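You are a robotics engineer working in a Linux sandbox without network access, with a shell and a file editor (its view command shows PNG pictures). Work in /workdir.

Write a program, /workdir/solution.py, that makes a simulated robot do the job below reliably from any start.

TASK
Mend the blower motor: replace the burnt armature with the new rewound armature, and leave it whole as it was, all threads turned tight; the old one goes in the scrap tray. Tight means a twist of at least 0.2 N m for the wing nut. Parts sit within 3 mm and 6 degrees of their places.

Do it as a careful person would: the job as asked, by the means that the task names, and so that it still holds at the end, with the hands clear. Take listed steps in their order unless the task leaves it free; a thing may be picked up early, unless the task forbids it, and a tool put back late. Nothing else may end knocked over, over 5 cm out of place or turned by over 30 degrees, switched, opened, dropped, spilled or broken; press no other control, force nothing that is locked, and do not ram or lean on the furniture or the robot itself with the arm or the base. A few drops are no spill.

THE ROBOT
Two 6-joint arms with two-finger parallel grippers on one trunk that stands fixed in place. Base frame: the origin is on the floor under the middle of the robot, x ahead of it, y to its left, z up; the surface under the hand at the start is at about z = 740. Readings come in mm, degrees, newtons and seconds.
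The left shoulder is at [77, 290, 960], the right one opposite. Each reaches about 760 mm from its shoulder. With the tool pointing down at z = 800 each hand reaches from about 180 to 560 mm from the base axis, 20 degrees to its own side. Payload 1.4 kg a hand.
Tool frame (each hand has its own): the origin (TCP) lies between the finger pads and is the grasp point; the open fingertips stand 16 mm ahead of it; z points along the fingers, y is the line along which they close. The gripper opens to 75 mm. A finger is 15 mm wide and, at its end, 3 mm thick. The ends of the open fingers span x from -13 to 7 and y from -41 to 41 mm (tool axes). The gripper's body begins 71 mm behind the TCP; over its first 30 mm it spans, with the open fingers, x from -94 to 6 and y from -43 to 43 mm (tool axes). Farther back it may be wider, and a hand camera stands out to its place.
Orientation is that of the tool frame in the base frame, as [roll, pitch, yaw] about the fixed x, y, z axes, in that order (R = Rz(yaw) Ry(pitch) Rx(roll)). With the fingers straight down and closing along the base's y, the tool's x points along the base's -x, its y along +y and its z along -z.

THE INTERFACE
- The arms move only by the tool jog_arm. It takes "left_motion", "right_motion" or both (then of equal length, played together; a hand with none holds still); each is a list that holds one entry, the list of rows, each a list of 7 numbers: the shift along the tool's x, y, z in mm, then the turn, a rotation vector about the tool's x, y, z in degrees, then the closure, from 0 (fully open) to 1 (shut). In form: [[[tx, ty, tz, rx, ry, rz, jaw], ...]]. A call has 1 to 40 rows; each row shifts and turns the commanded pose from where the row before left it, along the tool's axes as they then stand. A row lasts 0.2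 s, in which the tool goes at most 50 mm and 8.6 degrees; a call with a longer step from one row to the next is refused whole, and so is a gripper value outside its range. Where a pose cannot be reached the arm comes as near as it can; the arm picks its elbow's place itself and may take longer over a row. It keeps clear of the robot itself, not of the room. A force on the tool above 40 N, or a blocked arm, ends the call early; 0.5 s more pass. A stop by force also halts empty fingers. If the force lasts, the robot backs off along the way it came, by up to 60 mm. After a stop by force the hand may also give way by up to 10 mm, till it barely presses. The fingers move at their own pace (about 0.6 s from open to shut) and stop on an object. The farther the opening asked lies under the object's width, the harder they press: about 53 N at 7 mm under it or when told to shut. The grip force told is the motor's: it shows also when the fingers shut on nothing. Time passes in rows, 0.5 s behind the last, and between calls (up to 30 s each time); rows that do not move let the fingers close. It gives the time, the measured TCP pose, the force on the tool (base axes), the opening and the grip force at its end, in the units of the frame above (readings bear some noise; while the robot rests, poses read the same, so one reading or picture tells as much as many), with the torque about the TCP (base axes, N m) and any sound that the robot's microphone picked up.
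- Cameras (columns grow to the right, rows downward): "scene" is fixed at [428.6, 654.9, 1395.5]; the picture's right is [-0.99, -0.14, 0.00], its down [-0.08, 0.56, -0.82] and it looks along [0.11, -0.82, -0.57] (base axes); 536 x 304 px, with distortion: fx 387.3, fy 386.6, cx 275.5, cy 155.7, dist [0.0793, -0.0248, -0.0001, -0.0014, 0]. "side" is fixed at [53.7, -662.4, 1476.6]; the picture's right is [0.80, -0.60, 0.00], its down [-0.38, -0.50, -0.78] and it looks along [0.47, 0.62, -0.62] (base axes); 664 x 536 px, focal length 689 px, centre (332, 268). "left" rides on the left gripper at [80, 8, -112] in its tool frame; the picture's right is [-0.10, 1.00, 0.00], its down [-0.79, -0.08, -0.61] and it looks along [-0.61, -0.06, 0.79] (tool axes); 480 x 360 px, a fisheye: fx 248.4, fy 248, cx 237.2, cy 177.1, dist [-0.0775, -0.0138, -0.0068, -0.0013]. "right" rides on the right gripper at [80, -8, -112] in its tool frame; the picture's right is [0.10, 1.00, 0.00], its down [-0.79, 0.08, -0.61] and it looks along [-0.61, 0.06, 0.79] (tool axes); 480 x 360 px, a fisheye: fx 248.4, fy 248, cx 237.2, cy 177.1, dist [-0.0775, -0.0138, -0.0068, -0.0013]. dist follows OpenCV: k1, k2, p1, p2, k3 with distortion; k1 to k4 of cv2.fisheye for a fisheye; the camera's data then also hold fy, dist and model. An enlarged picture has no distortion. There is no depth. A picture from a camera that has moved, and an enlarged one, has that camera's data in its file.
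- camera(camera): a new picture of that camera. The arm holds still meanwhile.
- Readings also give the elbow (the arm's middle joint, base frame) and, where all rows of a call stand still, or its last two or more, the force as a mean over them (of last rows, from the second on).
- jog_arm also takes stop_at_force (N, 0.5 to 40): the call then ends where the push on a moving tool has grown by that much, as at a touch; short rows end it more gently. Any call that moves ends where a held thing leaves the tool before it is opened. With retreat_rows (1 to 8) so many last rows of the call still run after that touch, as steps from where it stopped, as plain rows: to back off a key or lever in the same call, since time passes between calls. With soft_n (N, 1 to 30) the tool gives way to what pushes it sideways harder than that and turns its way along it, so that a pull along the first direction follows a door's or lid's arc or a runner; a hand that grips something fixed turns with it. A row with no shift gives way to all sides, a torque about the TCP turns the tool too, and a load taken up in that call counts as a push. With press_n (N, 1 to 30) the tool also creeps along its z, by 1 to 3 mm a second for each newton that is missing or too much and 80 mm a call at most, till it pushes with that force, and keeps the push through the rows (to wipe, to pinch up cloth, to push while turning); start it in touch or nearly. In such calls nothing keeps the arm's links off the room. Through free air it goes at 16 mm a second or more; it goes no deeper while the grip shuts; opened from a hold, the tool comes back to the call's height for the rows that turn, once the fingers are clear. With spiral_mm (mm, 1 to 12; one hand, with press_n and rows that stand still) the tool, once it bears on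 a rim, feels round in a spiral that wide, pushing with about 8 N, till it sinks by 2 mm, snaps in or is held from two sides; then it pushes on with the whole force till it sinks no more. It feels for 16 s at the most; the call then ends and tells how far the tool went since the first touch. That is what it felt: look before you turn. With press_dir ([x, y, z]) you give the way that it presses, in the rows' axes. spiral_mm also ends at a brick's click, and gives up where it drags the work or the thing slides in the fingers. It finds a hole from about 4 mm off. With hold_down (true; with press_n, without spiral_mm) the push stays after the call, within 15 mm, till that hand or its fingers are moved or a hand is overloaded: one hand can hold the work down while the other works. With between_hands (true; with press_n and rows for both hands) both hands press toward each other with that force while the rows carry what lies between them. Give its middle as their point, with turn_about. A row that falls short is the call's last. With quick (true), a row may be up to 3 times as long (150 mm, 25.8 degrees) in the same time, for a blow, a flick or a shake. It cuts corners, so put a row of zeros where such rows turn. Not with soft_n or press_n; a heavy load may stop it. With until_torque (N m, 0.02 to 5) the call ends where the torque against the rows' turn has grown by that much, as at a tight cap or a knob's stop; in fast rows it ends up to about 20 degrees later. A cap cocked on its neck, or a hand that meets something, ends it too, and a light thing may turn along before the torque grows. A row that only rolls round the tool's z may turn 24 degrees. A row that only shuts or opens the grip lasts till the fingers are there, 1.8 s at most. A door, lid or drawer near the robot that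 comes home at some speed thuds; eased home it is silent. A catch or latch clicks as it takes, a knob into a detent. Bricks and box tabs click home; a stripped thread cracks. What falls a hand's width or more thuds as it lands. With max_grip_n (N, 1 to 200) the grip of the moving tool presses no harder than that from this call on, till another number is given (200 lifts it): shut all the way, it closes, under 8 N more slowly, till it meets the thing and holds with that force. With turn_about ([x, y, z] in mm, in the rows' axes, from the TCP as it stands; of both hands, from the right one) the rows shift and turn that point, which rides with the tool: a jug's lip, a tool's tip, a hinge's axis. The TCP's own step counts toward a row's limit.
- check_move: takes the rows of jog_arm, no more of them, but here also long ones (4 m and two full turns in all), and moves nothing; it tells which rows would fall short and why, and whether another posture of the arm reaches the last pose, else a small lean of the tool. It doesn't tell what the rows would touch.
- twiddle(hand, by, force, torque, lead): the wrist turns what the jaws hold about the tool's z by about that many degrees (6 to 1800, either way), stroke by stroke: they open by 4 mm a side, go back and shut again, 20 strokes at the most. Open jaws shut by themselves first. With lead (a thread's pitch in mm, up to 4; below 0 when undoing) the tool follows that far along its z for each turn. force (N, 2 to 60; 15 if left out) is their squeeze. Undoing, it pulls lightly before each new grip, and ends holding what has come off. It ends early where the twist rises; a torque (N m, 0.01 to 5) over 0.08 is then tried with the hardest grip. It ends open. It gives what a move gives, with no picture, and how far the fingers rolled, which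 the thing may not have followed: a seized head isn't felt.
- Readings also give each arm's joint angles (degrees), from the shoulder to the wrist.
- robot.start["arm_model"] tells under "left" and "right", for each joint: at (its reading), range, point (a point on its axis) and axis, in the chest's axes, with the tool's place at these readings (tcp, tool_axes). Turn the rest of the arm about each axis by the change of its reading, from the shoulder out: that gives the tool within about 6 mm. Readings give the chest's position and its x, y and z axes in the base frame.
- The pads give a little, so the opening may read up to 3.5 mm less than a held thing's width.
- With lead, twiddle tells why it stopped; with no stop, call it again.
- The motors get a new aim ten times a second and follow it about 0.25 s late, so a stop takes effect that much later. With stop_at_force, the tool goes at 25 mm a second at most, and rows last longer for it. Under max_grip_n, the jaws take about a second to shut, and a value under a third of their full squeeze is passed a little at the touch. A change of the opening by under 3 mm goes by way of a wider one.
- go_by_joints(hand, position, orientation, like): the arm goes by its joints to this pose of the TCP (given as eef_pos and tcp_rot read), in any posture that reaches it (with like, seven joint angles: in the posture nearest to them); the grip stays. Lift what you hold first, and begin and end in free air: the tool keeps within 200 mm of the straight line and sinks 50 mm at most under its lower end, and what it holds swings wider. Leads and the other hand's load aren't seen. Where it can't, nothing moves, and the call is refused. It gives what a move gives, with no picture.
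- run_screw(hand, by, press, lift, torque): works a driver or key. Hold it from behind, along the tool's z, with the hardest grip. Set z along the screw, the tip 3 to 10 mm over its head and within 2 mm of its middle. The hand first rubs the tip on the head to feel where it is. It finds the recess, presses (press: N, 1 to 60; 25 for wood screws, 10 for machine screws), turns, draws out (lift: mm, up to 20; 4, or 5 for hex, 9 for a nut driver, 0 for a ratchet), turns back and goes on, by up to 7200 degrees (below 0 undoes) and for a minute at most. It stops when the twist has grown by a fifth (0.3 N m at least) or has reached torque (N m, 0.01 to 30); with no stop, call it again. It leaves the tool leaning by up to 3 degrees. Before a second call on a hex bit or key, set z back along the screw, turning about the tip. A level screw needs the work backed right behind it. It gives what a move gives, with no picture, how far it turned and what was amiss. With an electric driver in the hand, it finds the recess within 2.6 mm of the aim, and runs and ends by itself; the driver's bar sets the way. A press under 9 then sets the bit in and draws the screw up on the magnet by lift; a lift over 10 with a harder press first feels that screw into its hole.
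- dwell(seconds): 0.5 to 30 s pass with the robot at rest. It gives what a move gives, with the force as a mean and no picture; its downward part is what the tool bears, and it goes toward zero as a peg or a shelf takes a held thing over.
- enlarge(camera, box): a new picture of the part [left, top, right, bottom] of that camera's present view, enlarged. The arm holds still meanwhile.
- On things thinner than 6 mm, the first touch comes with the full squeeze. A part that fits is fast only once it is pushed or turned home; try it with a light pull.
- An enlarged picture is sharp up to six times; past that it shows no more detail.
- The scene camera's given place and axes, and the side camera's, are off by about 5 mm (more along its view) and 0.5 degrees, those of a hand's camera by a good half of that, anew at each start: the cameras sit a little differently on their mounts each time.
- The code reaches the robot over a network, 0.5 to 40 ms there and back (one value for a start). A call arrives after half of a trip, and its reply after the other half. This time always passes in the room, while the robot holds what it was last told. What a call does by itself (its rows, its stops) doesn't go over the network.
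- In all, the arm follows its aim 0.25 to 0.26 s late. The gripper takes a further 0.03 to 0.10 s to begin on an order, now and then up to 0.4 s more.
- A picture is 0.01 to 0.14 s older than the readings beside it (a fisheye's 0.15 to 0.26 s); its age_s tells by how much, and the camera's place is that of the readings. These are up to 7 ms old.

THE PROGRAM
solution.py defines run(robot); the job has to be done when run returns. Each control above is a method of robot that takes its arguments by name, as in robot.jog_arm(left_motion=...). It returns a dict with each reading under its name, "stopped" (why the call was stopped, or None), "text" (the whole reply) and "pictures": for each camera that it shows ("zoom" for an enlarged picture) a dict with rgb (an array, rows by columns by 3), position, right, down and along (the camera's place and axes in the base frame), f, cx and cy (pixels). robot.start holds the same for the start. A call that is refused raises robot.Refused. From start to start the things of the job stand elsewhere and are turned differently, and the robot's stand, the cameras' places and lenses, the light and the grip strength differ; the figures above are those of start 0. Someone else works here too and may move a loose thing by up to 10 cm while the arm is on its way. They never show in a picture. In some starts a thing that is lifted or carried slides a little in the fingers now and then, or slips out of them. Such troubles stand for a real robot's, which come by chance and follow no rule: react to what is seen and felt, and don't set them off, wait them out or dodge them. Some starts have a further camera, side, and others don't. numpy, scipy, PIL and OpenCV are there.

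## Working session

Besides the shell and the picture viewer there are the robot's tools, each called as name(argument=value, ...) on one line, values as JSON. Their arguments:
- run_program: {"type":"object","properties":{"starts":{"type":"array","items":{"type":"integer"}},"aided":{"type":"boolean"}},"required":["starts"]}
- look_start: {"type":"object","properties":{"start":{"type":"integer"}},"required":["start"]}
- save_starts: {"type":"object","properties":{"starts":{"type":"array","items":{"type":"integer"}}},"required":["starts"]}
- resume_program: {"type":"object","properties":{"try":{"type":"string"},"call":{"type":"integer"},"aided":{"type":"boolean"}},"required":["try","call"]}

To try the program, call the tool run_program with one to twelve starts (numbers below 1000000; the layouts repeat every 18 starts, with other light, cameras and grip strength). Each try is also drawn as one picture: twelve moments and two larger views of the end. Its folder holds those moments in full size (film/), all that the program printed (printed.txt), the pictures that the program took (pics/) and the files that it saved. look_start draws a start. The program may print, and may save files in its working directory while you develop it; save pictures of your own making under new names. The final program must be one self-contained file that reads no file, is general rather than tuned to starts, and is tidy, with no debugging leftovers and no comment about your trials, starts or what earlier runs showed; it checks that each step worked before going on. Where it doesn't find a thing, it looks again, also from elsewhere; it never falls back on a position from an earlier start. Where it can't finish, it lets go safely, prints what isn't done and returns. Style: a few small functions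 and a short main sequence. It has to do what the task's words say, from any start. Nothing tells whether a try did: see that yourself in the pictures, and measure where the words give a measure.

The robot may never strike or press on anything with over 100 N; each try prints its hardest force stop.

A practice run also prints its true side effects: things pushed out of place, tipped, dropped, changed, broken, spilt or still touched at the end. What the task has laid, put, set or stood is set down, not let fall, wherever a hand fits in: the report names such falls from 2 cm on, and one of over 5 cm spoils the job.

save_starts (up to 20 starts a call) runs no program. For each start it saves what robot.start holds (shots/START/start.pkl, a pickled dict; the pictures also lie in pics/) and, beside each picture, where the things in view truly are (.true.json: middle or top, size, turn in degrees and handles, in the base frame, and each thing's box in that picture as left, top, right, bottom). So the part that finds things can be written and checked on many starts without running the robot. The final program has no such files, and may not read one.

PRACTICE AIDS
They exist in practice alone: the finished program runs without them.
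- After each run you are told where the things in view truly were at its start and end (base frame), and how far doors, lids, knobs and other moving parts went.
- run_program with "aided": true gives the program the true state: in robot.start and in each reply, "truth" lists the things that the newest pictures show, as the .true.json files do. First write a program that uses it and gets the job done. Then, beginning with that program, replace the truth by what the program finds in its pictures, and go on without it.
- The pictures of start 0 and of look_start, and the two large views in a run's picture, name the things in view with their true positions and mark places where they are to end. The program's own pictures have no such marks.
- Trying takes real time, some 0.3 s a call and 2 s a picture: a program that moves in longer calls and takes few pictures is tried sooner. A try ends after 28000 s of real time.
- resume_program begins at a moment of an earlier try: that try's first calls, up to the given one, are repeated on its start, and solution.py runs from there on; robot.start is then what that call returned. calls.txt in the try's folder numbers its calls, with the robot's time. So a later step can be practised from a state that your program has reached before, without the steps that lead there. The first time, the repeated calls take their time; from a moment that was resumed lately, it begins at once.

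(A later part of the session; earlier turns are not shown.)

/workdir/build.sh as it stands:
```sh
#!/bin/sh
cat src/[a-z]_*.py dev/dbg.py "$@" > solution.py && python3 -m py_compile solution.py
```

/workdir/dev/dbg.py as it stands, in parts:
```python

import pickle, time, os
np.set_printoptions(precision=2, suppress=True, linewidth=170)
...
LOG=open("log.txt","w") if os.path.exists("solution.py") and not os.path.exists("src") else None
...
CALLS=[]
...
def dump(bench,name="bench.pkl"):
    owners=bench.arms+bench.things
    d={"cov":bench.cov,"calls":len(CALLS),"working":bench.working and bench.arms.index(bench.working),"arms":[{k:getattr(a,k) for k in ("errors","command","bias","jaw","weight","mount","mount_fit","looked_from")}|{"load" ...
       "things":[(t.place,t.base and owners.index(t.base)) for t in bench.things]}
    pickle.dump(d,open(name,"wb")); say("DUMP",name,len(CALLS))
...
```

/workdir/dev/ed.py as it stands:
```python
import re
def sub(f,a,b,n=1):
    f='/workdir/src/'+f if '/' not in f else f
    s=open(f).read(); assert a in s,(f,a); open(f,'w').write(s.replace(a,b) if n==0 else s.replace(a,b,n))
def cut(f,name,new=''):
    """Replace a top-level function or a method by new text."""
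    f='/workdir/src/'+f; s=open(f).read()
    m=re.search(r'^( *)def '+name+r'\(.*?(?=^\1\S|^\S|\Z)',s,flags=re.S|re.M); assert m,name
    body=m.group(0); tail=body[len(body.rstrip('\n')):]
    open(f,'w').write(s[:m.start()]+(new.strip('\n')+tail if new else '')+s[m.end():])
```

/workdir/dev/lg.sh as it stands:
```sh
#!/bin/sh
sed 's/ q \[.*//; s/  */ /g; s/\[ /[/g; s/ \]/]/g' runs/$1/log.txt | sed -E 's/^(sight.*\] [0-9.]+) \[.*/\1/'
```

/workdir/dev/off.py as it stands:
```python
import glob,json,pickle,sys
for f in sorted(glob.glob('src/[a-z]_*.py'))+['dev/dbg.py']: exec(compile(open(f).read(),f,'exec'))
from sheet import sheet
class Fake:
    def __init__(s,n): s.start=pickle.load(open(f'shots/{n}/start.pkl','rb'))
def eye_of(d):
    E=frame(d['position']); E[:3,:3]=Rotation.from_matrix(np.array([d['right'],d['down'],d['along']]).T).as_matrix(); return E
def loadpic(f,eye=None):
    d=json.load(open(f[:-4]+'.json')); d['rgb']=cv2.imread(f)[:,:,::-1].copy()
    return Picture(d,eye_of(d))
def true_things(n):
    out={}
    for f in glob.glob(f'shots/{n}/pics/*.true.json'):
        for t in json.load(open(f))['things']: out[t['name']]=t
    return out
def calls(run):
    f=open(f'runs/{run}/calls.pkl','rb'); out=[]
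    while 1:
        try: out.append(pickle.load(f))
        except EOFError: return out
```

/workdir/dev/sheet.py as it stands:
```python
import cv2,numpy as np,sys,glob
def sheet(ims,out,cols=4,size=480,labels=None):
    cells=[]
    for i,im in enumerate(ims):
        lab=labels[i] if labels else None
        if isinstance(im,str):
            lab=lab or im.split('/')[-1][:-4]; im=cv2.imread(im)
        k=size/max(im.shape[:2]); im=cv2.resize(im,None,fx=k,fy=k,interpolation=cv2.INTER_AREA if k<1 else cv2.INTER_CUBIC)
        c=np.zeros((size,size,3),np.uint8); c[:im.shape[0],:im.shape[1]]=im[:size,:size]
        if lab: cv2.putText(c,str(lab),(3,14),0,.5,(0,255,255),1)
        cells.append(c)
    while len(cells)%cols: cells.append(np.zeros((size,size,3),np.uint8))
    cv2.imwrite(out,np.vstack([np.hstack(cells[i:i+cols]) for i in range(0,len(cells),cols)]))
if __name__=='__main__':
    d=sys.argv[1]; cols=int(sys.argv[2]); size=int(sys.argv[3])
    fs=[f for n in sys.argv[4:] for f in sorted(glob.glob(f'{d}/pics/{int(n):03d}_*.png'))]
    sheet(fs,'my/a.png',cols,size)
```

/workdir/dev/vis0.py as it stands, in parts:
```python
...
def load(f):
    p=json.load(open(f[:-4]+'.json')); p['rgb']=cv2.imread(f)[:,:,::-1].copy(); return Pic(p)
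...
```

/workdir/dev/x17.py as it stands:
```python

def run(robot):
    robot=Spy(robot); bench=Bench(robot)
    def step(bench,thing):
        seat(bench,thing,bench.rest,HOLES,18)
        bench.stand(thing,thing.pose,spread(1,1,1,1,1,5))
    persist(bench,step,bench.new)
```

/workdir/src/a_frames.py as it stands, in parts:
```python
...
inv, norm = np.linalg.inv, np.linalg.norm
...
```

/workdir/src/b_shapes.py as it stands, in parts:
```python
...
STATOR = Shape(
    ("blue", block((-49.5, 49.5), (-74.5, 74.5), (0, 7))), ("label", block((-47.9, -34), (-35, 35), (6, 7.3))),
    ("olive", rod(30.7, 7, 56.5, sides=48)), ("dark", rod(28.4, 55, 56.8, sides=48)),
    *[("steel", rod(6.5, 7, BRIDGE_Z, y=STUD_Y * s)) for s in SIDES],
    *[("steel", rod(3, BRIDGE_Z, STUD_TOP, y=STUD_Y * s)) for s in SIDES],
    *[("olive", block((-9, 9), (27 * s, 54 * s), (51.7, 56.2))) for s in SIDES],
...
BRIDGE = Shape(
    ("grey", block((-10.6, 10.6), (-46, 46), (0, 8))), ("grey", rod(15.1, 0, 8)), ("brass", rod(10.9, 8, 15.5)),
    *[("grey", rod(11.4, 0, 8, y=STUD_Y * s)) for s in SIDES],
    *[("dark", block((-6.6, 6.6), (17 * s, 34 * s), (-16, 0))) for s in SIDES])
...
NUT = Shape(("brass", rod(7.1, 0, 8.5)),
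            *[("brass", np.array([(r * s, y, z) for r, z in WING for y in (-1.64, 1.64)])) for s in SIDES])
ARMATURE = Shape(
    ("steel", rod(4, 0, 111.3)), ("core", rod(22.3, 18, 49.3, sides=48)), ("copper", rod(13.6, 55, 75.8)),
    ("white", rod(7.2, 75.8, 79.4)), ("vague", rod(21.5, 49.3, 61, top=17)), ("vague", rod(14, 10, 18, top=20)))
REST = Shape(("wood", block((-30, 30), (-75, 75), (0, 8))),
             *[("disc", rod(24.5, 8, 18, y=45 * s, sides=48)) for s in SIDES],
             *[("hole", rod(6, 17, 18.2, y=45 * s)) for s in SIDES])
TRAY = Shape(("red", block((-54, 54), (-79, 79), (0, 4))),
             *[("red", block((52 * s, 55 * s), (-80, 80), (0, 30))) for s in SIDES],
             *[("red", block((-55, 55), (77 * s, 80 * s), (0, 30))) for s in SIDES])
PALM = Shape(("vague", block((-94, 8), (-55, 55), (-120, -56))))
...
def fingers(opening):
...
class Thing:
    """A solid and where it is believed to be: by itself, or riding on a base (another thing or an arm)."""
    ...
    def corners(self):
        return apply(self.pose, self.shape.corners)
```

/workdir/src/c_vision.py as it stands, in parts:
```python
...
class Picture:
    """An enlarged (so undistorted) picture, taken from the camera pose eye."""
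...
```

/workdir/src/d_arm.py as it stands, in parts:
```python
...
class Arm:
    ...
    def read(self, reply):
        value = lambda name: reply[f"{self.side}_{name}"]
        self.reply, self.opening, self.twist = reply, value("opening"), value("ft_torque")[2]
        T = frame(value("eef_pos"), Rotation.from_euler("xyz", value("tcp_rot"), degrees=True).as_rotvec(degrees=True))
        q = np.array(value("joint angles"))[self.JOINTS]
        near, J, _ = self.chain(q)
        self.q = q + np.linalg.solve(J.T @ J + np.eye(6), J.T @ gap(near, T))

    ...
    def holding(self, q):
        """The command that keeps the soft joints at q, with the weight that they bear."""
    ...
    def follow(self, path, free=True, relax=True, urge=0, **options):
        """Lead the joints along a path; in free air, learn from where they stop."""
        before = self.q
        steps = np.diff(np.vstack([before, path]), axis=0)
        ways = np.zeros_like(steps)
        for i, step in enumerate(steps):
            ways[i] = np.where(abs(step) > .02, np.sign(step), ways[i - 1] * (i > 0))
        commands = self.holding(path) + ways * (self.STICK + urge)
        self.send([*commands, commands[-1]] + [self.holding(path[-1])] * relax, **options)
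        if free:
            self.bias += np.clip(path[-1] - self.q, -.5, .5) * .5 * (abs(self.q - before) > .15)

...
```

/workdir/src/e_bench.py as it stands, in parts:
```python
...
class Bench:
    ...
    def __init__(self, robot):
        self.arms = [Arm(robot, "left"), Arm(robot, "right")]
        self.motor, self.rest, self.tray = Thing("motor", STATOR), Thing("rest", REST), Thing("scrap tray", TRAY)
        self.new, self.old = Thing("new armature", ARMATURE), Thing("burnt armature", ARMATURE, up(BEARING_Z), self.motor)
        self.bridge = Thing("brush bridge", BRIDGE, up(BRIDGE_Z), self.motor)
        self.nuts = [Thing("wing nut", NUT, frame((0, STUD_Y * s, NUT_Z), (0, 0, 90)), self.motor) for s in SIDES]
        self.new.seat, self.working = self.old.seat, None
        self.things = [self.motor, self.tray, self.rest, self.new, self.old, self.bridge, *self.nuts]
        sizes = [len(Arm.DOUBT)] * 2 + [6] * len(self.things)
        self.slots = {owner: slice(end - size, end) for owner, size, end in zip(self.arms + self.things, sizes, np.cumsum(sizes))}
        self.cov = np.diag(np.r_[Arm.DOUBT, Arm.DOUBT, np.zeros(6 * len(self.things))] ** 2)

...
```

```bash
cd /workdir; for s in $(seq 18 29); do echo "== $s"; sh dev/lg.sh 033_start$s | grep "^found new\|^refine new\|^sight new\|!!" | awk '{printf "%s | ", $0} END {print ""}' | sed 's/new armature //g; s/ place \[[^]]*\]//g' | cut -c1-520; done; sh dev/lg.sh 033_start19 | grep -B28 TROUBLE | cut -c1-150; sh dev/lg.sh 033_start23 | grep -m1 -B8 -A12 TROUBLE | cut -c1-150
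```

```text
== 18
sight [-0.77 -6.11 -4.42 0.01 -0.03 1.22] 0.7 | sight [1.04 -5.87 -1.55 0.11 -0.16 1.2] 0.7 | found [646.79 126.05 795.08] [-0. -0. 1.] 2.0 | sight [0.21 -1.24 -1.45 0.06 0.1 0.14] 0.73 | sight [1.66 -9.49 1.29 0.09 -0.6 -0.56] 0.77 | sight [-0.93 0.61 -0.24 -0.12 -0.06 0.27] 0.73 | refine [-1.03 -0.99 -0.25 -0.03 -0.15 -0.61] 0.74 | refine [-0.17 0.14 -3.39 0.39 0.84 -0.05] 0.71 | refine [0.35 -0.14 -0.11 0.11 0.26 -0.03] 0.7 | refine [0.48 0.18 0.68 0.48 0.97 5.48] 0.74 | 
== 19
sight [-5.52 -0.11 -1.72 -0.06 -0.06 -1.11] 0.65 | sight [0.04 0.48 -0.89 0.05 -0.01 -0.04] 0.65 | found [433.66 312.27 795.42] [-0. -0. 1.] -1.0 | sight [16.93 -1.55 -0.87 -1.47 0.05 -0.1] 0.7 | sight [-0.11 -1.67 1.37 0.04 0.02 1.3] 0.68 | refine [0.58 -0.09 -0.14 -1.23 -0.19 0.5] 0.66 | refine [0.94 0.08 -0.77 -0.16 -0.34 0.07] 0.81 | refine [-0.2 0.1 0.09 -0.09 -0.14 0.14] 0.78 | refine [0.1 -0.06 0.02 0.16 0.43 -0.33] 0.79 | refine [0.19 -0.05 -0.06 0.19 0.8 -0.26] 0.79 | refine [-0.05 -0.03 0.23 0.08 0.69 -0.
== 20
sight [-17.06 10.6 -3.38 -0.27 0.37 -3.02] 0.73 | sight [0.85 0.45 -0.51 0.03 0.18 -0.01] 0.65 | found [584.76 221.5 795.26] [0. -0. 1.] -3.0 | sight [-0.65 -2.49 -0.46 0.61 -0.4 -0.07] 0.81 | sight [-0.79 -1.7 0.93 -0.09 0.07 0.49] 0.82 | refine [-0.02 0.57 0.63 0. -0.29 0.64] 0.8 | refine [-0.31 0.26 0.14 -0.06 -0.14 0.21] 0.87 | refine [0.03 -0.15 -0.05 0.17 0.12 -0.11] 0.88 | refine [0.77 0.72 0.14 -0.2 0.4 -5.36] 0.77 | 
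== 21
sight [-7.1 9.15 -2.92 0.05 -0.42 -3.33] 0.59 | sight [-0.83 0.11 -1.44 0.06 -0.3 -0.13] 0.58 | found [552.21 135.32 795.25] [-0. -0. 1.] -4.0 | sight [0.61 0.1 -1.05 -0.02 -0.03 0.33] 0.8 | sight [-0.1 0.04 -0.96 0.03 -0.02 -0.12] 0.6 | sight [3.49 -7.3 -1.1 -0.36 -0.09 0.36] 0.57 | sight [-1.09 -1.14 1.07 0.1 0. -0.14] 0.61 | refine [-0.58 0.25 0.43 0.23 -0.46 -0.38] 0.63 | refine [-0.44 0.02 -2.28 -0.12 0.06 0.01] 0.63 | refine [0.14 0.01 -0.13 0.23 -0.04 -0.46] 0.69 | refine [0.04 -0.11 -0.03 0.27 0.15 -0.4] 0.
== 22
sight [-9.56 -8.21 -1.2 0.03 0.03 2.69] 0.66 | sight [2.84 5.87 0.02 0.15 -0.02 -1.71] 0.67 | found [583.36 -5.77 795.51] [-0. -0. 1.] 3.0 | sight [-0.04 1.08 -1.58 0.13 -0.12 -0.09] 0.68 | sight [-1.71 2.03 -1.25 0.11 0.03 -0.35] 0.75 | sight [0.17 -0.76 -0.87 -0.08 -0. -0.05] 0.61 | sight [2.8 0.82 0.48 -0.2 -0.58 -0.27] 0.79 | sight [-0.08 0.62 0.98 0.08 -0.19 -0.53] 0.76 | refine [-1.89 -0.33 -0.16 -0.47 -0.45 0.04] 0.76 | refine [0.27 -0.2 -0.11 0.33 0.28 -0.34] 0.69 | refine [0.11 -0.1 -0.09 0.19 -0.14 -0.2] 
== 23
sight [-21.24 9.76 -2.63 -0.32 -0.23 -4.27] 0.67 | sight [12.79 -9.1 -0.47 -0.1 0.08 3.42] 0.48 | sight [-10.61 7.74 -1.81 0.08 -0.01 -3.13] 0.55 | sight [0.77 1.65 -0.56 -0.29 0.14 -0.3] 0.57 | found [535.01 318.48 795.46] [-0. -0. 1.] -6.0 | sight [4.7 -1.23 2.45 -0.59 -0.23 0.18] 0.69 | sight [-0.14 -1.39 -0.2 0.05 0.16 -0.42] 0.69 | refine [0.24 -0.29 -0.57 0.73 -0.75 -0.46] 0.73 | refine [0.71 0.49 -0.93 -1.54 -0.17 1.42] 0.72 | refine [0.29 0.05 -0.12 0.01 0.2 0.] 0.76 | refine [-0.06 -0.06 0.08 0.14 0.09 -0.
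== 24
sight [2.48 -0.81 -5.51 -0.21 1.17 0.75] 0.66 | sight [0.45 2.15 -0.25 -0.04 -0.08 -0.85] 0.62 | found [528.49 32.81 787.51] [0.02 0. 1.] 2.0 | sight [0.65 0.28 -0.42 -0.1 0.05 -0.01] 0.69 | sight [-0.39 3.44 6.09 0.1 -0.49 0.22] 0.67 | sight [-0.79 1.03 0.41 0.06 -0.26 -0.3] 0.63 | refine [-0.51 1.24 -0.27 -0.4 -0.52 1.26] 0.71 | refine [-0.06 0.18 -0.43 -0.23 -0.89 0.17] 0.75 | refine [-0.3 -0.2 0.23 1.13 -0.08 -0.97] 0.8 | refine [-0.32 -0.11 0.08 0.23 -0.33 -0.16] 0.78 | refine [0.2 0.12 0.73 -0.25 4.76 0.3] 0.
== 25
sight [-12.13 -6.38 -0.54 0.24 -0.16 2.47] 0.62 | sight [-0.27 0.7 -0.19 0.07 0.07 -0.12] 0.52 | sight [-1.96 3.19 -2.93 -0.26 -0.13 -0.67] 0.68 | sight [1.13 2.11 -0.97 0. -0.02 -0.71] 0.66 | found [552.88 -123.59 795.24] [-0. 0. 1.] -4.0 | sight [-0.06 3.29 3.21 0.69 0.15 0.48] 0.67 | sight [0.44 -0.83 0.49 -0.05 0.02 0.52] 0.68 | refine [-1.27 0.53 0.38 0.28 -0.65 0.62] 0.66 | refine [0.13 0.02 -0.1 -0.01 0.19 0.3] 0.74 | refine [-0.06 0.09 0.13 -0.54 -0.09 0.66] 0.66 | refine [0.8 0.43 -0.56 -0.88 -0.25 2.38] 0
== 26
sight [-2.33 -1.85 -3.05 -0.04 -0.01 0.43] 0.76 | sight [1.07 -1.28 -1.66 0.01 -0.11 0.28] 0.75 | found [621.9 98.45 795.07] [-0. -0. 1.] 1.0 | sight [1.9 12.07 5.68 0.48 -1.68 -0.66] 0.74 | sight [-0.9 0.01 0.16 0. -0.11 0.12] 0.73 | refine [-0.65 0.16 0.44 0.71 0.79 -0.63] 0.78 | refine [0.15 -0.11 -0.03 0.26 0.27 -0.31] 0.79 | refine [0.16 0.11 -0.17 -0.1 -0.05 0.09] 0.82 | refine [0.09 -0.04 0.17 0.4 1.72 -0.45] 0.81 | refine [0.86 0.27 0.13 -0.13 0.79 2.1] 0.66 | 
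== 27
sight [-3.77 -1.46 2.89 0.22 -0.75 0.35] 0.77 | sight [2.94 1.83 0.14 -0.02 0.09 -0.8] 0.76 | found [523.69 -102.4 799.53] [-0.01 -0. 1.] -1.0 | sight [-0.2 1.78 0.97 0. 0.21 0.75] 0.71 | sight [1.56 6.88 3.04 -0.46 0.1 -0.33] 0.73 | sight [-0.82 -0.58 0.18 -0.22 -0.03 -0.47] 0.75 | refine [-0.77 -0.04 0.11 -0.3 -0.09 -0.11] 0.74 | refine [0.05 -0.01 0. -0.09 -0.08 -0.09] 0.8 | refine [-0.04 0.06 0.01 -0.01 -0.02 -0.1] 0.77 | refine [0.89 0.57 -0.02 -0.36 -0.26 -0.4] 0.65 | 
== 28
sight [-5.01 3.67 -5.02 -0.51 -0.77 -2.62] 0.69 | sight [-0.55 -0.68 0.68 0.16 -0.02 0.21] 0.62 | found [416.91 116.56 791.61] [-0.01 0.01 1.] -3.0 | sight [-0.44 0.99 0.25 0.31 0.14 -0.17] 0.69 | sight [1.09 -0.33 0.08 -0.38 0.02 0.8] 0.73 | sight [-4.22 3.79 2.84 1.02 0.31 0.11] 0.65 | sight [-0.1 0.1 1.72 -0.11 -0.03 -0.07] 0.68 | refine [-1.12 -0.54 1.59 -0.52 -0.2 -0.16] 0.65 | refine [0.36 -0.03 -0.3 0.21 0.18 -0.31] 0.73 | refine [0.03 0.04 -0.13 -0.35 -0.13 0.16] 0.72 | refine [1.11 0.59 0. -0.59 -0.13 1.15
== 29
sight [-2.16 3.68 -3.38 -0.74 -0.08 -0.18] 0.67 | sight [-0.26 -5.54 -0.84 -0.15 -0.07 1.67] 0.65 | found [577.31 58.24 795.14] [-0. 0. 1.] 4.0 | sight [-0.48 1.54 4.57 0.51 -0.31 0.32] 0.72 | sight [-0.45 -0.27 0.23 0.09 0.05 0.04] 0.75 | refine [-0.39 0.05 -0.24 0.27 -0.24 0.06] 0.74 | refine [-0.77 0.21 0.67 -0.37 0.49 0.46] 0.71 | refine [0.06 0.04 -0.24 -0.24 -0.48 0.18] 0.73 | refine [1.11 -0.44 1.06 -0.58 0.25 1.06] 0.81 | 
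sight rest [3.22 2.92 4.91 0.31 -0.17 0.31] 0.75
refine new armature [0.94 0.08 -0.77 -0.16 -0.34 0.07] 0.81 place [46.33 -2.16 94.08 -0.88 -150.73 -1.56]
 aim [-3.08 -2.89 16.21 -0.06 0.41 -0.09]
sight rest [0.83 -0.43 0.98 0.06 -0.09 0.21] 0.74
refine new armature [-0.2 0.1 0.09 -0.09 -0.14 0.14] 0.78 place [46.23 -2.22 94.02 -1.1 -150.87 -1.64]
 aim [-2.23 0.51 17.07 -0.05 0.1 -0.18]
#39 62s hover at [552.26 69.24 871.22] [-0.04 -0.87 18.28 0.02 0.02 -0.17] F [-1.4, 1.0, -3.9] M [-0.03, -0.05, -0.01] o 7.4 51.0
#40 64s down at [551. 69.79 859.48] [-1.3 -0.32 6.54 -0.12 -0.28 -0.22] F [0.2, -0.3, 2.8] M [0.04, 0.25, 0.02] o 7.4 50.9
sight rest [-0.95 0.56 -0.56 0.33 0.23 0.01] 0.75
refine new armature [0.1 -0.06 0.02 0.16 0.43 -0.33] 0.79 place [46.82 -2. 93.71 -0.6 -150.45 -1.52]
 aim [1.92 -0.66 21.12 -0.24 -0.04 -0.35]
#47 72s hover at [552.17 69.17 869.99] [0.35 -0.24 17.07 -0.01 -0.05 0.01] F [3.1, -1.9, -2.5] M [-0.01, -0.04, 0.02] o 7.4 50.8
#48 74s down at [553.21 68.87 859.98] [1.39 -0.55 7.07 0.03 -0.56 0.09] F [2.9, -2.9, 4.7] M [0.07, 0.32, -0.01] o 7.4 51.0
sight rest [0.6 -1.54 0.84 -0.06 -0.1 0.06] 0.73
refine new armature [0.19 -0.05 -0.06 0.19 0.8 -0.26] 0.79 place [47.97 -1.65 93.2 -0.16 -149.67 -1.29]
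 aim [-0.17 0.48 18.91 0.15 0.84 -0.15]
#51 76s hover at [551.36 69.72 871.89] [-0.17 0.48 18.91 0.15 0.84 -0.15] F [3.7, -3.1, -3.1] M [0.02, 0.06, -0.01] o 7.4 51.0
#52 79s down at [552.06 69.41 859.22] [0.52 0.17 6.24 -0.13 -0.19 0.1] F [1.0, -0.4, 3.4] M [0.05, 0.32, -0.01] o 7.4 50.8
sight rest [-1.49 -0.49 -0.57 0.16 0.21 -0.16] 0.72
refine new armature [-0.05 -0.03 0.23 0.08 0.69 -0.15] 0.79 place [49.01 -1.46 92.4 0.09 -148.98 -1.18]
 aim [2.12 -0.08 20.04 -0. 0.39 -0.05]
#58 86s hover at [552.14 71.87 871.08] [-0.35 0.7 18.33 0.08 0.05 0.01] F [3.0, -1.5, -3.9] M [0.0, 0.06, -0.03] o 7.4 51.3
#59 88s down at [552.29 71.71 860.3] [-0.2 0.54 7.55 -0.09 -0.27 0.1] F [1.6, -0.6, 3.5] M [0.07, 0.27, 0.04] o 7.4 50.7
sight rest [-0.1 0.24 0.1 0.11 -0. 0.12] 0.76
refine new armature [0.06 -0.08 0.11 0.2 0.47 -0.28] 0.77 place [49.63 -1.14 91.94 0.54 -148.53 -0.98]
 aim [0.49 -0.41 19.6 -0.08 0.54 -0.32]
#64 94s hover at [552.31 71.67 869.39] [-0.28 0.15 16.76 -0.25 0.12 0.12] F [1.2, -1.1, -5.2] M [0.01, 0.02, -0.02] o 7.4 50.6
#65 95s down at [552.56 72.1 860.42] [-0.04 0.58 7.79 0.01 -0.42 0.15] F [2.0, -2.3, 1.8] M [0.03, 0.33, 0.04] o 7.4 51.1
TROUBLE 65 the new armature does not go home
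#44 72s lifted at [531.18 321.21 861.92] [-0.98 0.07 -3.37 -0.08 0.43 0.03] F [0.6, -0.4, -4.3] M [0.01, 0.08, 0.0] o 7.1 60.3
refine new armature [0.24 -0.29 -0.57 0.73 -0.75 -0.46] 0.73 place [49.16 0.77 94.05 1.12 -150.22 0.67]
lower new armature tool z [0.5 0.01 -0.87] y [-0.04 1. -0.01] axis [-0. -0. 1.]
travel left [505.11 5.86 884.29] level 981 spare 2.0 [15.85 19.8]
sight rest [13.17 -5.33 17.11 -1.27 -2.83 -0.06] 0.71
refine new armature [0.71 0.49 -0.93 -1.54 -0.17 1.42] 0.72 place [48.8 -1.67 95.27 -1.22 -150.29 -0.97]
 aim [-15.59 7.05 12.84 -0.08 2.6 1.52]
sight rest [-0.76 1.11 -0.41 0.14 0.09 -0.09] 0.04
TROUBLE 51 the rest is not where it was
DUMP trouble51.pkl 51
travel left [380. 90. 990.] level 982 spare 6.3 [26.28 40.]
sight motor [-7.79 6.56 -4.54 1.24 1.9 0.21] 0.8
sight scrap tray [-1.48 0.95 -0.86 0.01 -0.2 -0.27] 0.8
hunches rest [[512, -44]] [0.2]
 turns [0.7 0.71 0.35 0.23 0.12 0.2 0.27 0.27 0.19 0.22 0.7 0.7] in view True 40
sight rest [1.6 -0.59 0.56 0.23 -0.07 -0.42] 0.7
sight rest [-1.26 -0.32 0.09 0.29 0.22 0.04] 0.68
found rest [513.07 -42.31 749.13] [-0. -0. 1.] 2.0
lower new armature tool z [0.5 0.03 -0.87] y [-0.02 1. 0.02] axis [-0. -0. 1.]
travel left [506.68 2.41 885.02] level 982 spare 2.0 [40. 19.8]
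sight rest [7.39 -7.22 5.85 -0.54 -1. -0.03] 0.71
```

```bash
cd /workdir; export PYTHONPATH=$PYTHONPATH:dev; ls runs/033_start23 runs/033_start24 runs/033_start21 | grep "^v" | tr '\n' ' ' | sed 's/\.jpg//g'; sh dev/lg.sh 033_start23 | sed -n 1,40p | sed -E 's/turns \[.*\] in/turns in/' | cut -c1-130;  sh dev/lg.sh 033_start24 | grep -m1 -B12 TROUBLE | cut -c1-150
```

```text
v001_wide_motor v002_spot v003_wide_scrap_tray v004_spot v005_wide_rest v006_spot v007_wide_new_armature v008_spot v009_wide_scrap_tray v010_spot v011_refine v012_refine v013_refine v014_refine v015_refine v016_refine v001_wide_motor v002_miss v003_spot v004_spot v005_wide_scrap_tray v006_spot v007_wide_rest v008_spot v009_wide_new_armature v010_miss v011_spot v012_wide_new_armature v013_spot v014_wide_new_armature v015_spot v016_refine v017_refine v018_miss v019_wide_rest v020_spot v021_refine v022_miss v023_wide_rest v024_spot v025_refine v026_miss v027_wide_rest v028_spot v029_refine v030_miss v031_wide_rest v032_spot v033_miss v001_wide_motor v002_spot v003_wide_scrap_tray v004_spot v005_wide_rest v006_spot v007_wide_new_armature v008_spot v009_wide_scrap_tray v010_spot v011_refine v012_refine v013_miss v014_wide_rest v015_spot v016_refine v017_refine v018_refine v019_refine v020_refine v021_refine v022_refine travel right [270. -300. 1020.] level 1013 spare 20.0 [40. 40.]
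travel left [380. 90. 990.] level 990 spare 20.0 [40. 40.]
mount left [0.21 -1.24 4.91 -0.02 0.01 -0.08] 0.6940519
hunches motor [[456, 176], [700, 96]] [0.13 0.19]
 turns in view True 40
sight motor [-10.17 -1.11 -4.93 0.33 -2.06 0.04] 0.33
 turns in view True 40
sight motor [13.52 -4.01 -6.32 1.16 3.81 0.06] 0.85
sight motor [0.17 0.05 0.71 0.01 -0. 0.02] 0.8
found motor [500.25 179.83 793.75] [0. -0. 1.] 3.0
hunches scrap tray [[552, -252]] [0.32]
 turns in view True 40
sight scrap tray [-2.91 -0.4 -1.9 0.42 -0.27 0.07] 0.77
sight scrap tray [-0.05 -1.25 -2.01 0.01 -0.24 -0.01] 0.78
found scrap tray [545.31 -240.87 754.76] [-0. -0. 1.] -176.0
hunches rest [[512, -44]] [0.2]
 turns in view True 40
sight rest [1.72 -0.23 1.08 0.03 0.01 -0.25] 0.67
sight rest [-0.09 -0.22 0.69 0.09 0.1 0.06] 0.68
found rest [510.71 -40.66 749.25] [0. -0. 1.] -176.0
hunches new armature [[512, 312]] [0.22]
 turns in view True 40
sight new armature [-21.24 9.76 -2.63 -0.32 -0.23 -4.27] 0.67
sight new armature [12.79 -9.1 -0.47 -0.1 0.08 3.42] 0.48
travel left [270. 300. 1020.] level 996 spare 20.0 [40. 40.]
travel right [380. -90. 990.] level 990 spare 20.0 [40. 40.]
mount right [-0.45 -1.22 7.74 0.21 0.09 -0.1] 0.61919135
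sight motor [-20.73 -1.05 -1.12 1.36 -0.53 -2.37] 0.83
sight scrap tray [-0.1 0.17 -2.89 0.44 -0.3 0.11] 0.73
sight rest [1.11 -0.32 -0.45 -0.22 -0.02 -0.03] 0.77
hunches new armature [[504, 304]] [0.22]
 turns in view False 28
travel right [270. -300. 1020.] level 993 spare 20.0 [40. 40.]
travel left [380. 280. 990.] level 990 spare 20.0 [40. 40.]
sight motor [12.57 -6.53 0.41 -0.63 0.15 -0.] 0.9
hunches new armature [[520, 312]] [0.23]
 turns in view True 40
sight new armature [-10.61 7.74 -1.81 0.08 -0.01 -3.13] 0.55
sight new armature [0.77 1.65 -0.56 -0.29 0.14 -0.3] 0.57
found new armature [535.01 318.48 795.46] [-0. -0. 1.] -6.0
sight new armature [-0.39 3.44 6.09 0.1 -0.49 0.22] 0.67
sight new armature [-0.79 1.03 0.41 0.06 -0.26 -0.3] 0.63
#45 67s at grip at [513.48 32.05 835.3] [-0.85 1.78 -1.21 0.36 0.39 -0.07] F [-1.6, 1.1, -0.3] M [-0.02, -0.02, 0.02] o 36.0 0.1
#46 68s shut at [513.68 31.84 835.31] [-0.65 1.57 -1.2 0.13 0.45 -0.1] F [-0.9, -0.1, -0.1] M [0.01, 0.02, -0.01] o 7.3 55.9
#47 70s lifted at [511.76 33.75 866.73] [-1.92 1.91 -3.58 0.49 0.39 0.07] F [-0.3, 1.3, -4.5] M [0.02, 0.0, -0.01] o 7.3 56.7
refine new armature [-0.51 1.24 -0.27 -0.4 -0.52 1.26] 0.71 place [46.36 -1.3 93.06 -1.98 -150.94 -0.33]
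lower new armature tool z [0.48 -0. -0.87] y [0.03 1. 0.01] axis [0. -0. 1.]
travel left [485.32 -9.04 881.81] level 979 spare 2.0 [14.8 19.8]
sight rest [9.18 -5.8 3.57 -0.72 -1.04 0.74] 0.71
refine new armature [-0.06 0.18 -0.43 -0.23 -0.89 0.17] 0.75 place [45.15 -1.52 94.13 -2.32 -151.82 -0.57]
 aim [-12.98 7.33 28.79 0.81 0.64 -0.64]
sight rest [-4.32 1.07 -2.84 0.47 0.53 -0.67] 0.21
TROUBLE 55 the rest is not where it was
```

```bash
cd /workdir; export PYTHONPATH=$PYTHONPATH:dev; python3 - <<'E'
from sheet import *
a='runs/033_start23/'; b='runs/033_start24/'; c='runs/033_start21/'
fs=[a+'v017_refine.jpg',a+'v018_miss.jpg',b+'v012_refine.jpg',b+'v013_miss.jpg',a+'v010_miss.jpg',a+'v015_spot.jpg',c+'v008_spot.jpg',a+'v016_refine.jpg']
sheet(fs,'my/a.jpg',4,480)
E
```

```text
(no output)
```

View /workdir/my/a.jpg

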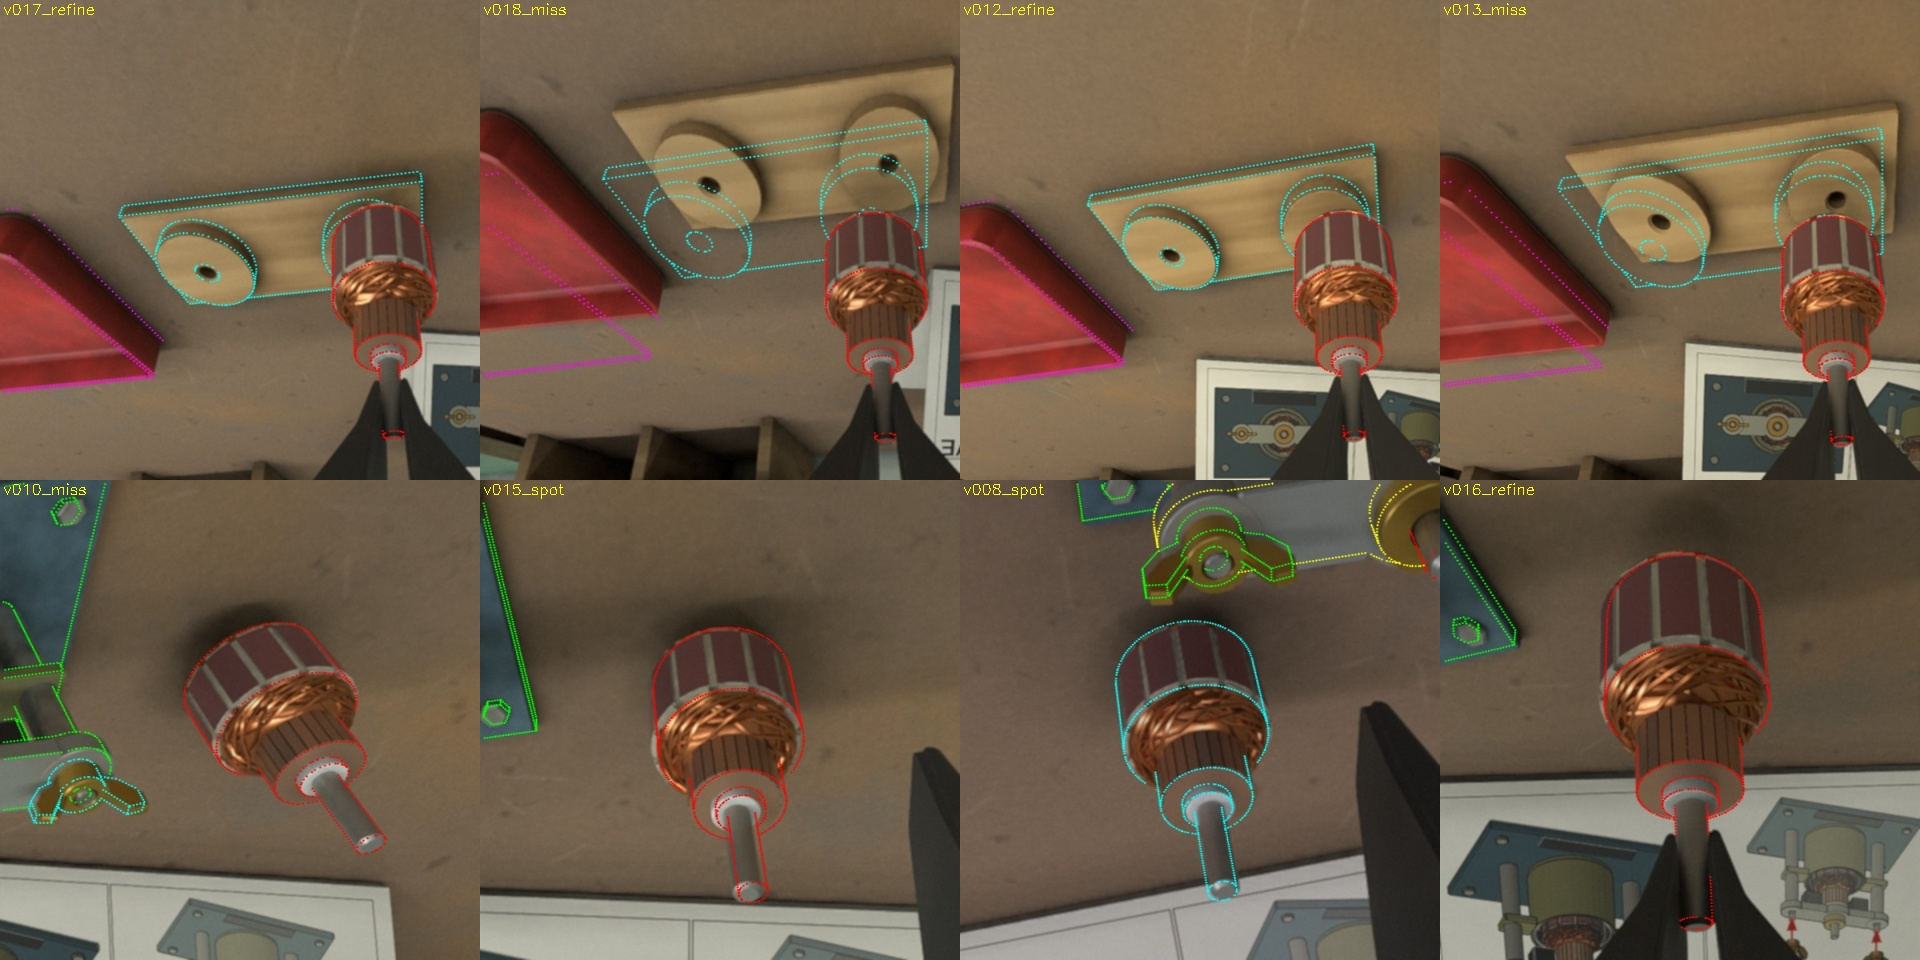

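```bash
cd /workdir; export PYTHONPATH=$PYTHONPATH:dev; python3 - <<'E'
exec(open('dev/off.py').read())
for run,a,b in (('033_start23',44,52),('033_start24',47,56)):
    C=calls(run)
    for i in range(a,b):
        n,kw,r=C[i]
        rows=np.array(kw['left_motion'][0]) if 'left_motion' in kw else None
        print(i+1,n,r['t'],r['left_eef_pos'],r['left_tcp_rot'],'' if rows is None else norm(rows[:,:3],axis=1).round())
print(C[54][2]['text'])
E
ls runs/033_start23/pics | head -40 | tr '\n' ' '; cat runs/033_start23/pics/$(ls runs/033_start23/pics | grep json | sed -n 30p)
```

```text
000_left.json 000_left.png 000_right.json 000_right.png 000_scene.json 000_scene.png 000_side.json 000_side.png 007_zoom.json 007_zoom.png 008_zoom.json 008_zoom.png 009_zoom.json 009_zoom.png 010_zoom.json 010_zoom.png 012_zoom.json 012_zoom.png 014_zoom.json 014_zoom.png 015_zoom.json 015_zoom.png 016_zoom.json 016_zoom.png 017_zoom.json 017_zoom.png 018_zoom.json 018_zoom.png 019_zoom.json 019_zoom.png 021_zoom.json 021_zoom.png 022_zoom.json 022_zoom.png 023_zoom.json 023_zoom.png 029_zoom.json 029_zoom.png 030_zoom.json 030_zoom.png {"position": [291.4, 292.7, 1085.6], "right": [0.101, 0.9947, 0.0164], "down": [0.7141, -0.084, 0.695], "along": [0.6927, -0.0585, -0.7189], "f": 1506.3, "cx": 88.8, "cy": 447.1, "age_s": 0.193}Traceback (most recent call last):
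  File "<stdin>", line 7, in <module>
KeyError: 't'
```

```bash
cd /workdir; export PYTHONPATH=$PYTHONPATH:dev; python3 - <<'E'
exec(open('dev/off.py').read())
for run,a,b in (('033_start23',44,52),('033_start24',47,56)):
    C=calls(run)
    for i in range(a,b):
        n,kw,r=C[i]
        if n=='enlarge':
            d=json.load(open(glob.glob(f'runs/{run}/pics/{i+1:03d}_zoom.json')[0])); print(i+1,n,d['position'],d['along'],d['age_s']); continue
        rows=np.array(kw['left_motion'][0]) if 'left_motion' in kw else None
        print(i+1,n,r['t'],r['left_eef_pos'],r['left_tcp_rot'],'' if rows is None else norm(rows[:,:3],axis=1).round())
print(C[54][2])
E
sed -n 44,53p runs/033_start23/calls.txt | cut -c1-100
```

```text
44 72.2 s jog_arm
45 72.2 s enlarge
46 74.4 s jog_arm
47 78.2 s jog_arm
48 79.7 s jog_arm
49 79.7 s enlarge
50 82.2 s jog_arm
51 82.2 s enlarge
52 83.5 s jog_arm
53 85.3 s jog_armTraceback (most recent call last):
  File "<stdin>", line 7, in <module>
IndexError: list index out of range
```

```bash
cd /workdir; export PYTHONPATH=$PYTHONPATH:dev; python3 - <<'E'
exec(open('dev/off.py').read())
for run,a,b in (('033_start23',44,52),('033_start24',47,56)):
    C=calls(run)
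    for i in range(a,b):
        n,kw,r=C[i]
        if n=='enlarge':
            f=glob.glob(f'runs/{run}/pics/{i+2:03d}_zoom.json')+glob.glob(f'runs/{run}/pics/{i+1:03d}_zoom.json')+glob.glob(f'runs/{run}/pics/{i:03d}_zoom.json')
            d=json.load(open(f[0])) if f else {}; print(i+1,n,f and f[0][-13:],d.get('position'),d.get('along'),d.get('age_s')); continue
        rows=np.array(kw['left_motion'][0]) if 'left_motion' in kw else None
        print(i+1,n,r['t'],r['left_eef_pos'],r['left_tcp_rot'],'' if rows is None else norm(rows[:,:3],axis=1).round())
print(C[54][2])
E
ls runs/033_start23/pics | grep png | tr '\n' ' '
```

```text
45 enlarge [] None None None
46 jog_arm 74.4 [528.4, 305.4, 968.0] [-177.6, 25.5, 176.2] [34. 30. 30. 20.  0.  3.]
47 jog_arm 78.2 [493.7, -2.9, 963.1] [-178.8, 26.8, -175.7] [16. 22. 23. 23. 23. 23. 23. 24. 24. 24. 24. 24. 24. 24.  0.  4.]
48 jog_arm 79.7 [491.5, 1.3, 873.7] [-179.8, 26.5, -176.0] [25. 30. 30.  0.  5.]
49 enlarge 050_zoom.json [404.2, 330.0, 906.5] [0.8881, -0.1614, -0.4305] 0.175
50 jog_arm 82.2 [507.1, -5.8, 879.5] [-179.5, 29.3, -177.3] [4. 5. 5. 5. 0. 4.]
51 enlarge 050_zoom.json [404.2, 330.0, 906.5] [0.8881, -0.1614, -0.4305] 0.175
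52 jog_arm 83.5 [506.9, -6.2, 879.7] [-179.5, 29.3, -177.3] 
48 enlarge 047_zoom.json [392.3, 36.9, 908.8] [0.9103, -0.0078, -0.4138] 0.175
49 jog_arm 72.5 [518.0, 43.6, 978.4] [177.1, 28.4, -179.5] [24. 18. 30. 42.  0.  8.]
50 jog_arm 74.1 [491.6, -2.5, 974.9] [177.3, 29.3, 177.0] [22. 32.  0.  4.]
51 jog_arm 75.6 [488.0, 0.3, 885.2] [176.1, 27.9, 176.5] [28. 30. 30.  0.  4.]
52 enlarge [] None None None
53 jog_arm 78.1 [500.3, -8.2, 872.5] [176.8, 28.5, 177.5] [7. 5. 5. 5. 0. 4.]
54 jog_arm 79.3 [501.3, -6.3, 872.6] [176.7, 28.5, 177.7] [7. 0. 6.]
55 enlarge [] None None None
56 jog_arm 80.7 [501.3, -6.4, 872.7] [176.7, 28.5, 177.7] 
{'stopped': None, 'text': '1.51 times; it has an f, cx and cy of its own', '1.51 times; it has an f, cx and cy of its own': ''}
000_left.png 000_right.png 000_scene.png 000_side.png 007_zoom.png 008_zoom.png 009_zoom.png 010_zoom.png 012_zoom.png 014_zoom.png 015_zoom.png 016_zoom.png 017_zoom.png 018_zoom.png 019_zoom.png 021_zoom.png 022_zoom.png 023_zoom.png 029_zoom.png 030_zoom.png 031_zoom.png 032_zoom.png 033_zoom.png 034_zoom.png 038_zoom.png 039_zoom.png 040_zoom.png 041_zoom.png 042_zoom.png 043_zoom.png 047_zoom.png 050_zoom.png 054_zoom.png 060_zoom.png 062_zoom.png 067_zoom.png 068_zoom.png 069_zoom.png 070_zoom.png 071_zoom.png 075_zoom.png 082_zoom.png 087_zoom.png 088_zoom.png 089_zoom.png 090_zoom.png 091_zoom.png 095_zoom.png 098_zoom.png 102_zoom.png 103_zoom.png 104_zoom.png 105_zoom.png 107_zoom.png 111_zoom.png 114_zoom.png 119_zoom.png 120_zoom.png 121_zoom.png 122_zoom.png 123_zoom.png 127_zoom.png 
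```

```bash
cd /workdir; export PYTHONPATH=$PYTHONPATH:dev
python3 - <<'E'
from ed import *
f='d_arm.py'
sub(f,'''        """Lead the joints along a path; in free air, learn from where they stop."""
        before = self.q
''','''        """Lead the joints along a path, gently at both ends; in free air, learn from where they stop."""
        before = self.q
        if len(path) > 1 and not options.get("quick"):
            share = np.sin(np.linspace(0, np.pi / 2, int(1.5 * len(path)) + 2)[1:]) ** 2
            path = np.transpose([np.interp(share * len(path), range(len(path) + 1), joint) for joint in np.vstack([before, path]).T])
''')
sub(f,'''[self.holding(path[-1])] * relax''','''[self.holding(path[-1])] * 2 * relax''')
E
cat >> dev/dbg.py <<'E'
if LOG:
    _fit=fit; FITS=open("fits.pkl","wb"); LASTPIC=[None]
    NAMES={id(v):k for k,v in dict(STATOR=STATOR,BRIDGE=BRIDGE,NUT=NUT,ARMATURE=ARMATURE,REST=REST,TRAY=TRAY,PALM=PALM).items()}
    def fit(picture,shape,pose,others,cov,pivot):
        out=_fit(picture,shape,pose,others,cov,pivot)
        name=lambda s:NAMES.get(id(s)) or int(round(2*s.corners[0][1]*-1+.6))
        pic=None if picture is LASTPIC[0] else (cv2.imencode(".png",picture.rgb)[1],picture.focal,picture.centre); LASTPIC[0]=picture
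        pickle.dump(dict(call=len(CALLS),pic=pic,eye=picture.eye,shape=name(shape),pose=pose,others=[(name(o.shape),o.pose) for o in others],cov=cov,pivot=pivot,step=out[0],score=out[1],who=sys._getframe(1).f_code.co_name+"<"+sys._getframe(2).f_code.co_name),FITS); FITS.flush()
        return out
E
sed -i 's/^import pickle, time, os/import pickle, time, os, sys/' dev/dbg.py
cat >> dev/off.py <<'E'
def fits(run):
    f=open(f'runs/{run}/fits.pkl','rb'); sh=lambda n: globals()[n] if isinstance(n,str) else fingers(n)
    while 1:
        try: d=pickle.load(f)
        except EOFError: return
        if d['pic']: png,fo,c=d['pic']; pic=Picture(dict(rgb=cv2.imdecode(png,1),f=fo,cx=c[0]+.5,cy=c[1]+.5),None)
        import copy; d['pic']=copy.copy(pic); d['pic'].eye=d['eye']; d['name']=d['shape']; d['shape']=sh(d['shape']); d['others']=[Thing('',sh(n),p) for n,p in d['others']]
        yield d
E
./build.sh dev/x17.py; df -h . | tail -1; du -sh runs
```

```text
/dev/vda        252G  3.0G   79G   4% /
1.4G	runs
```

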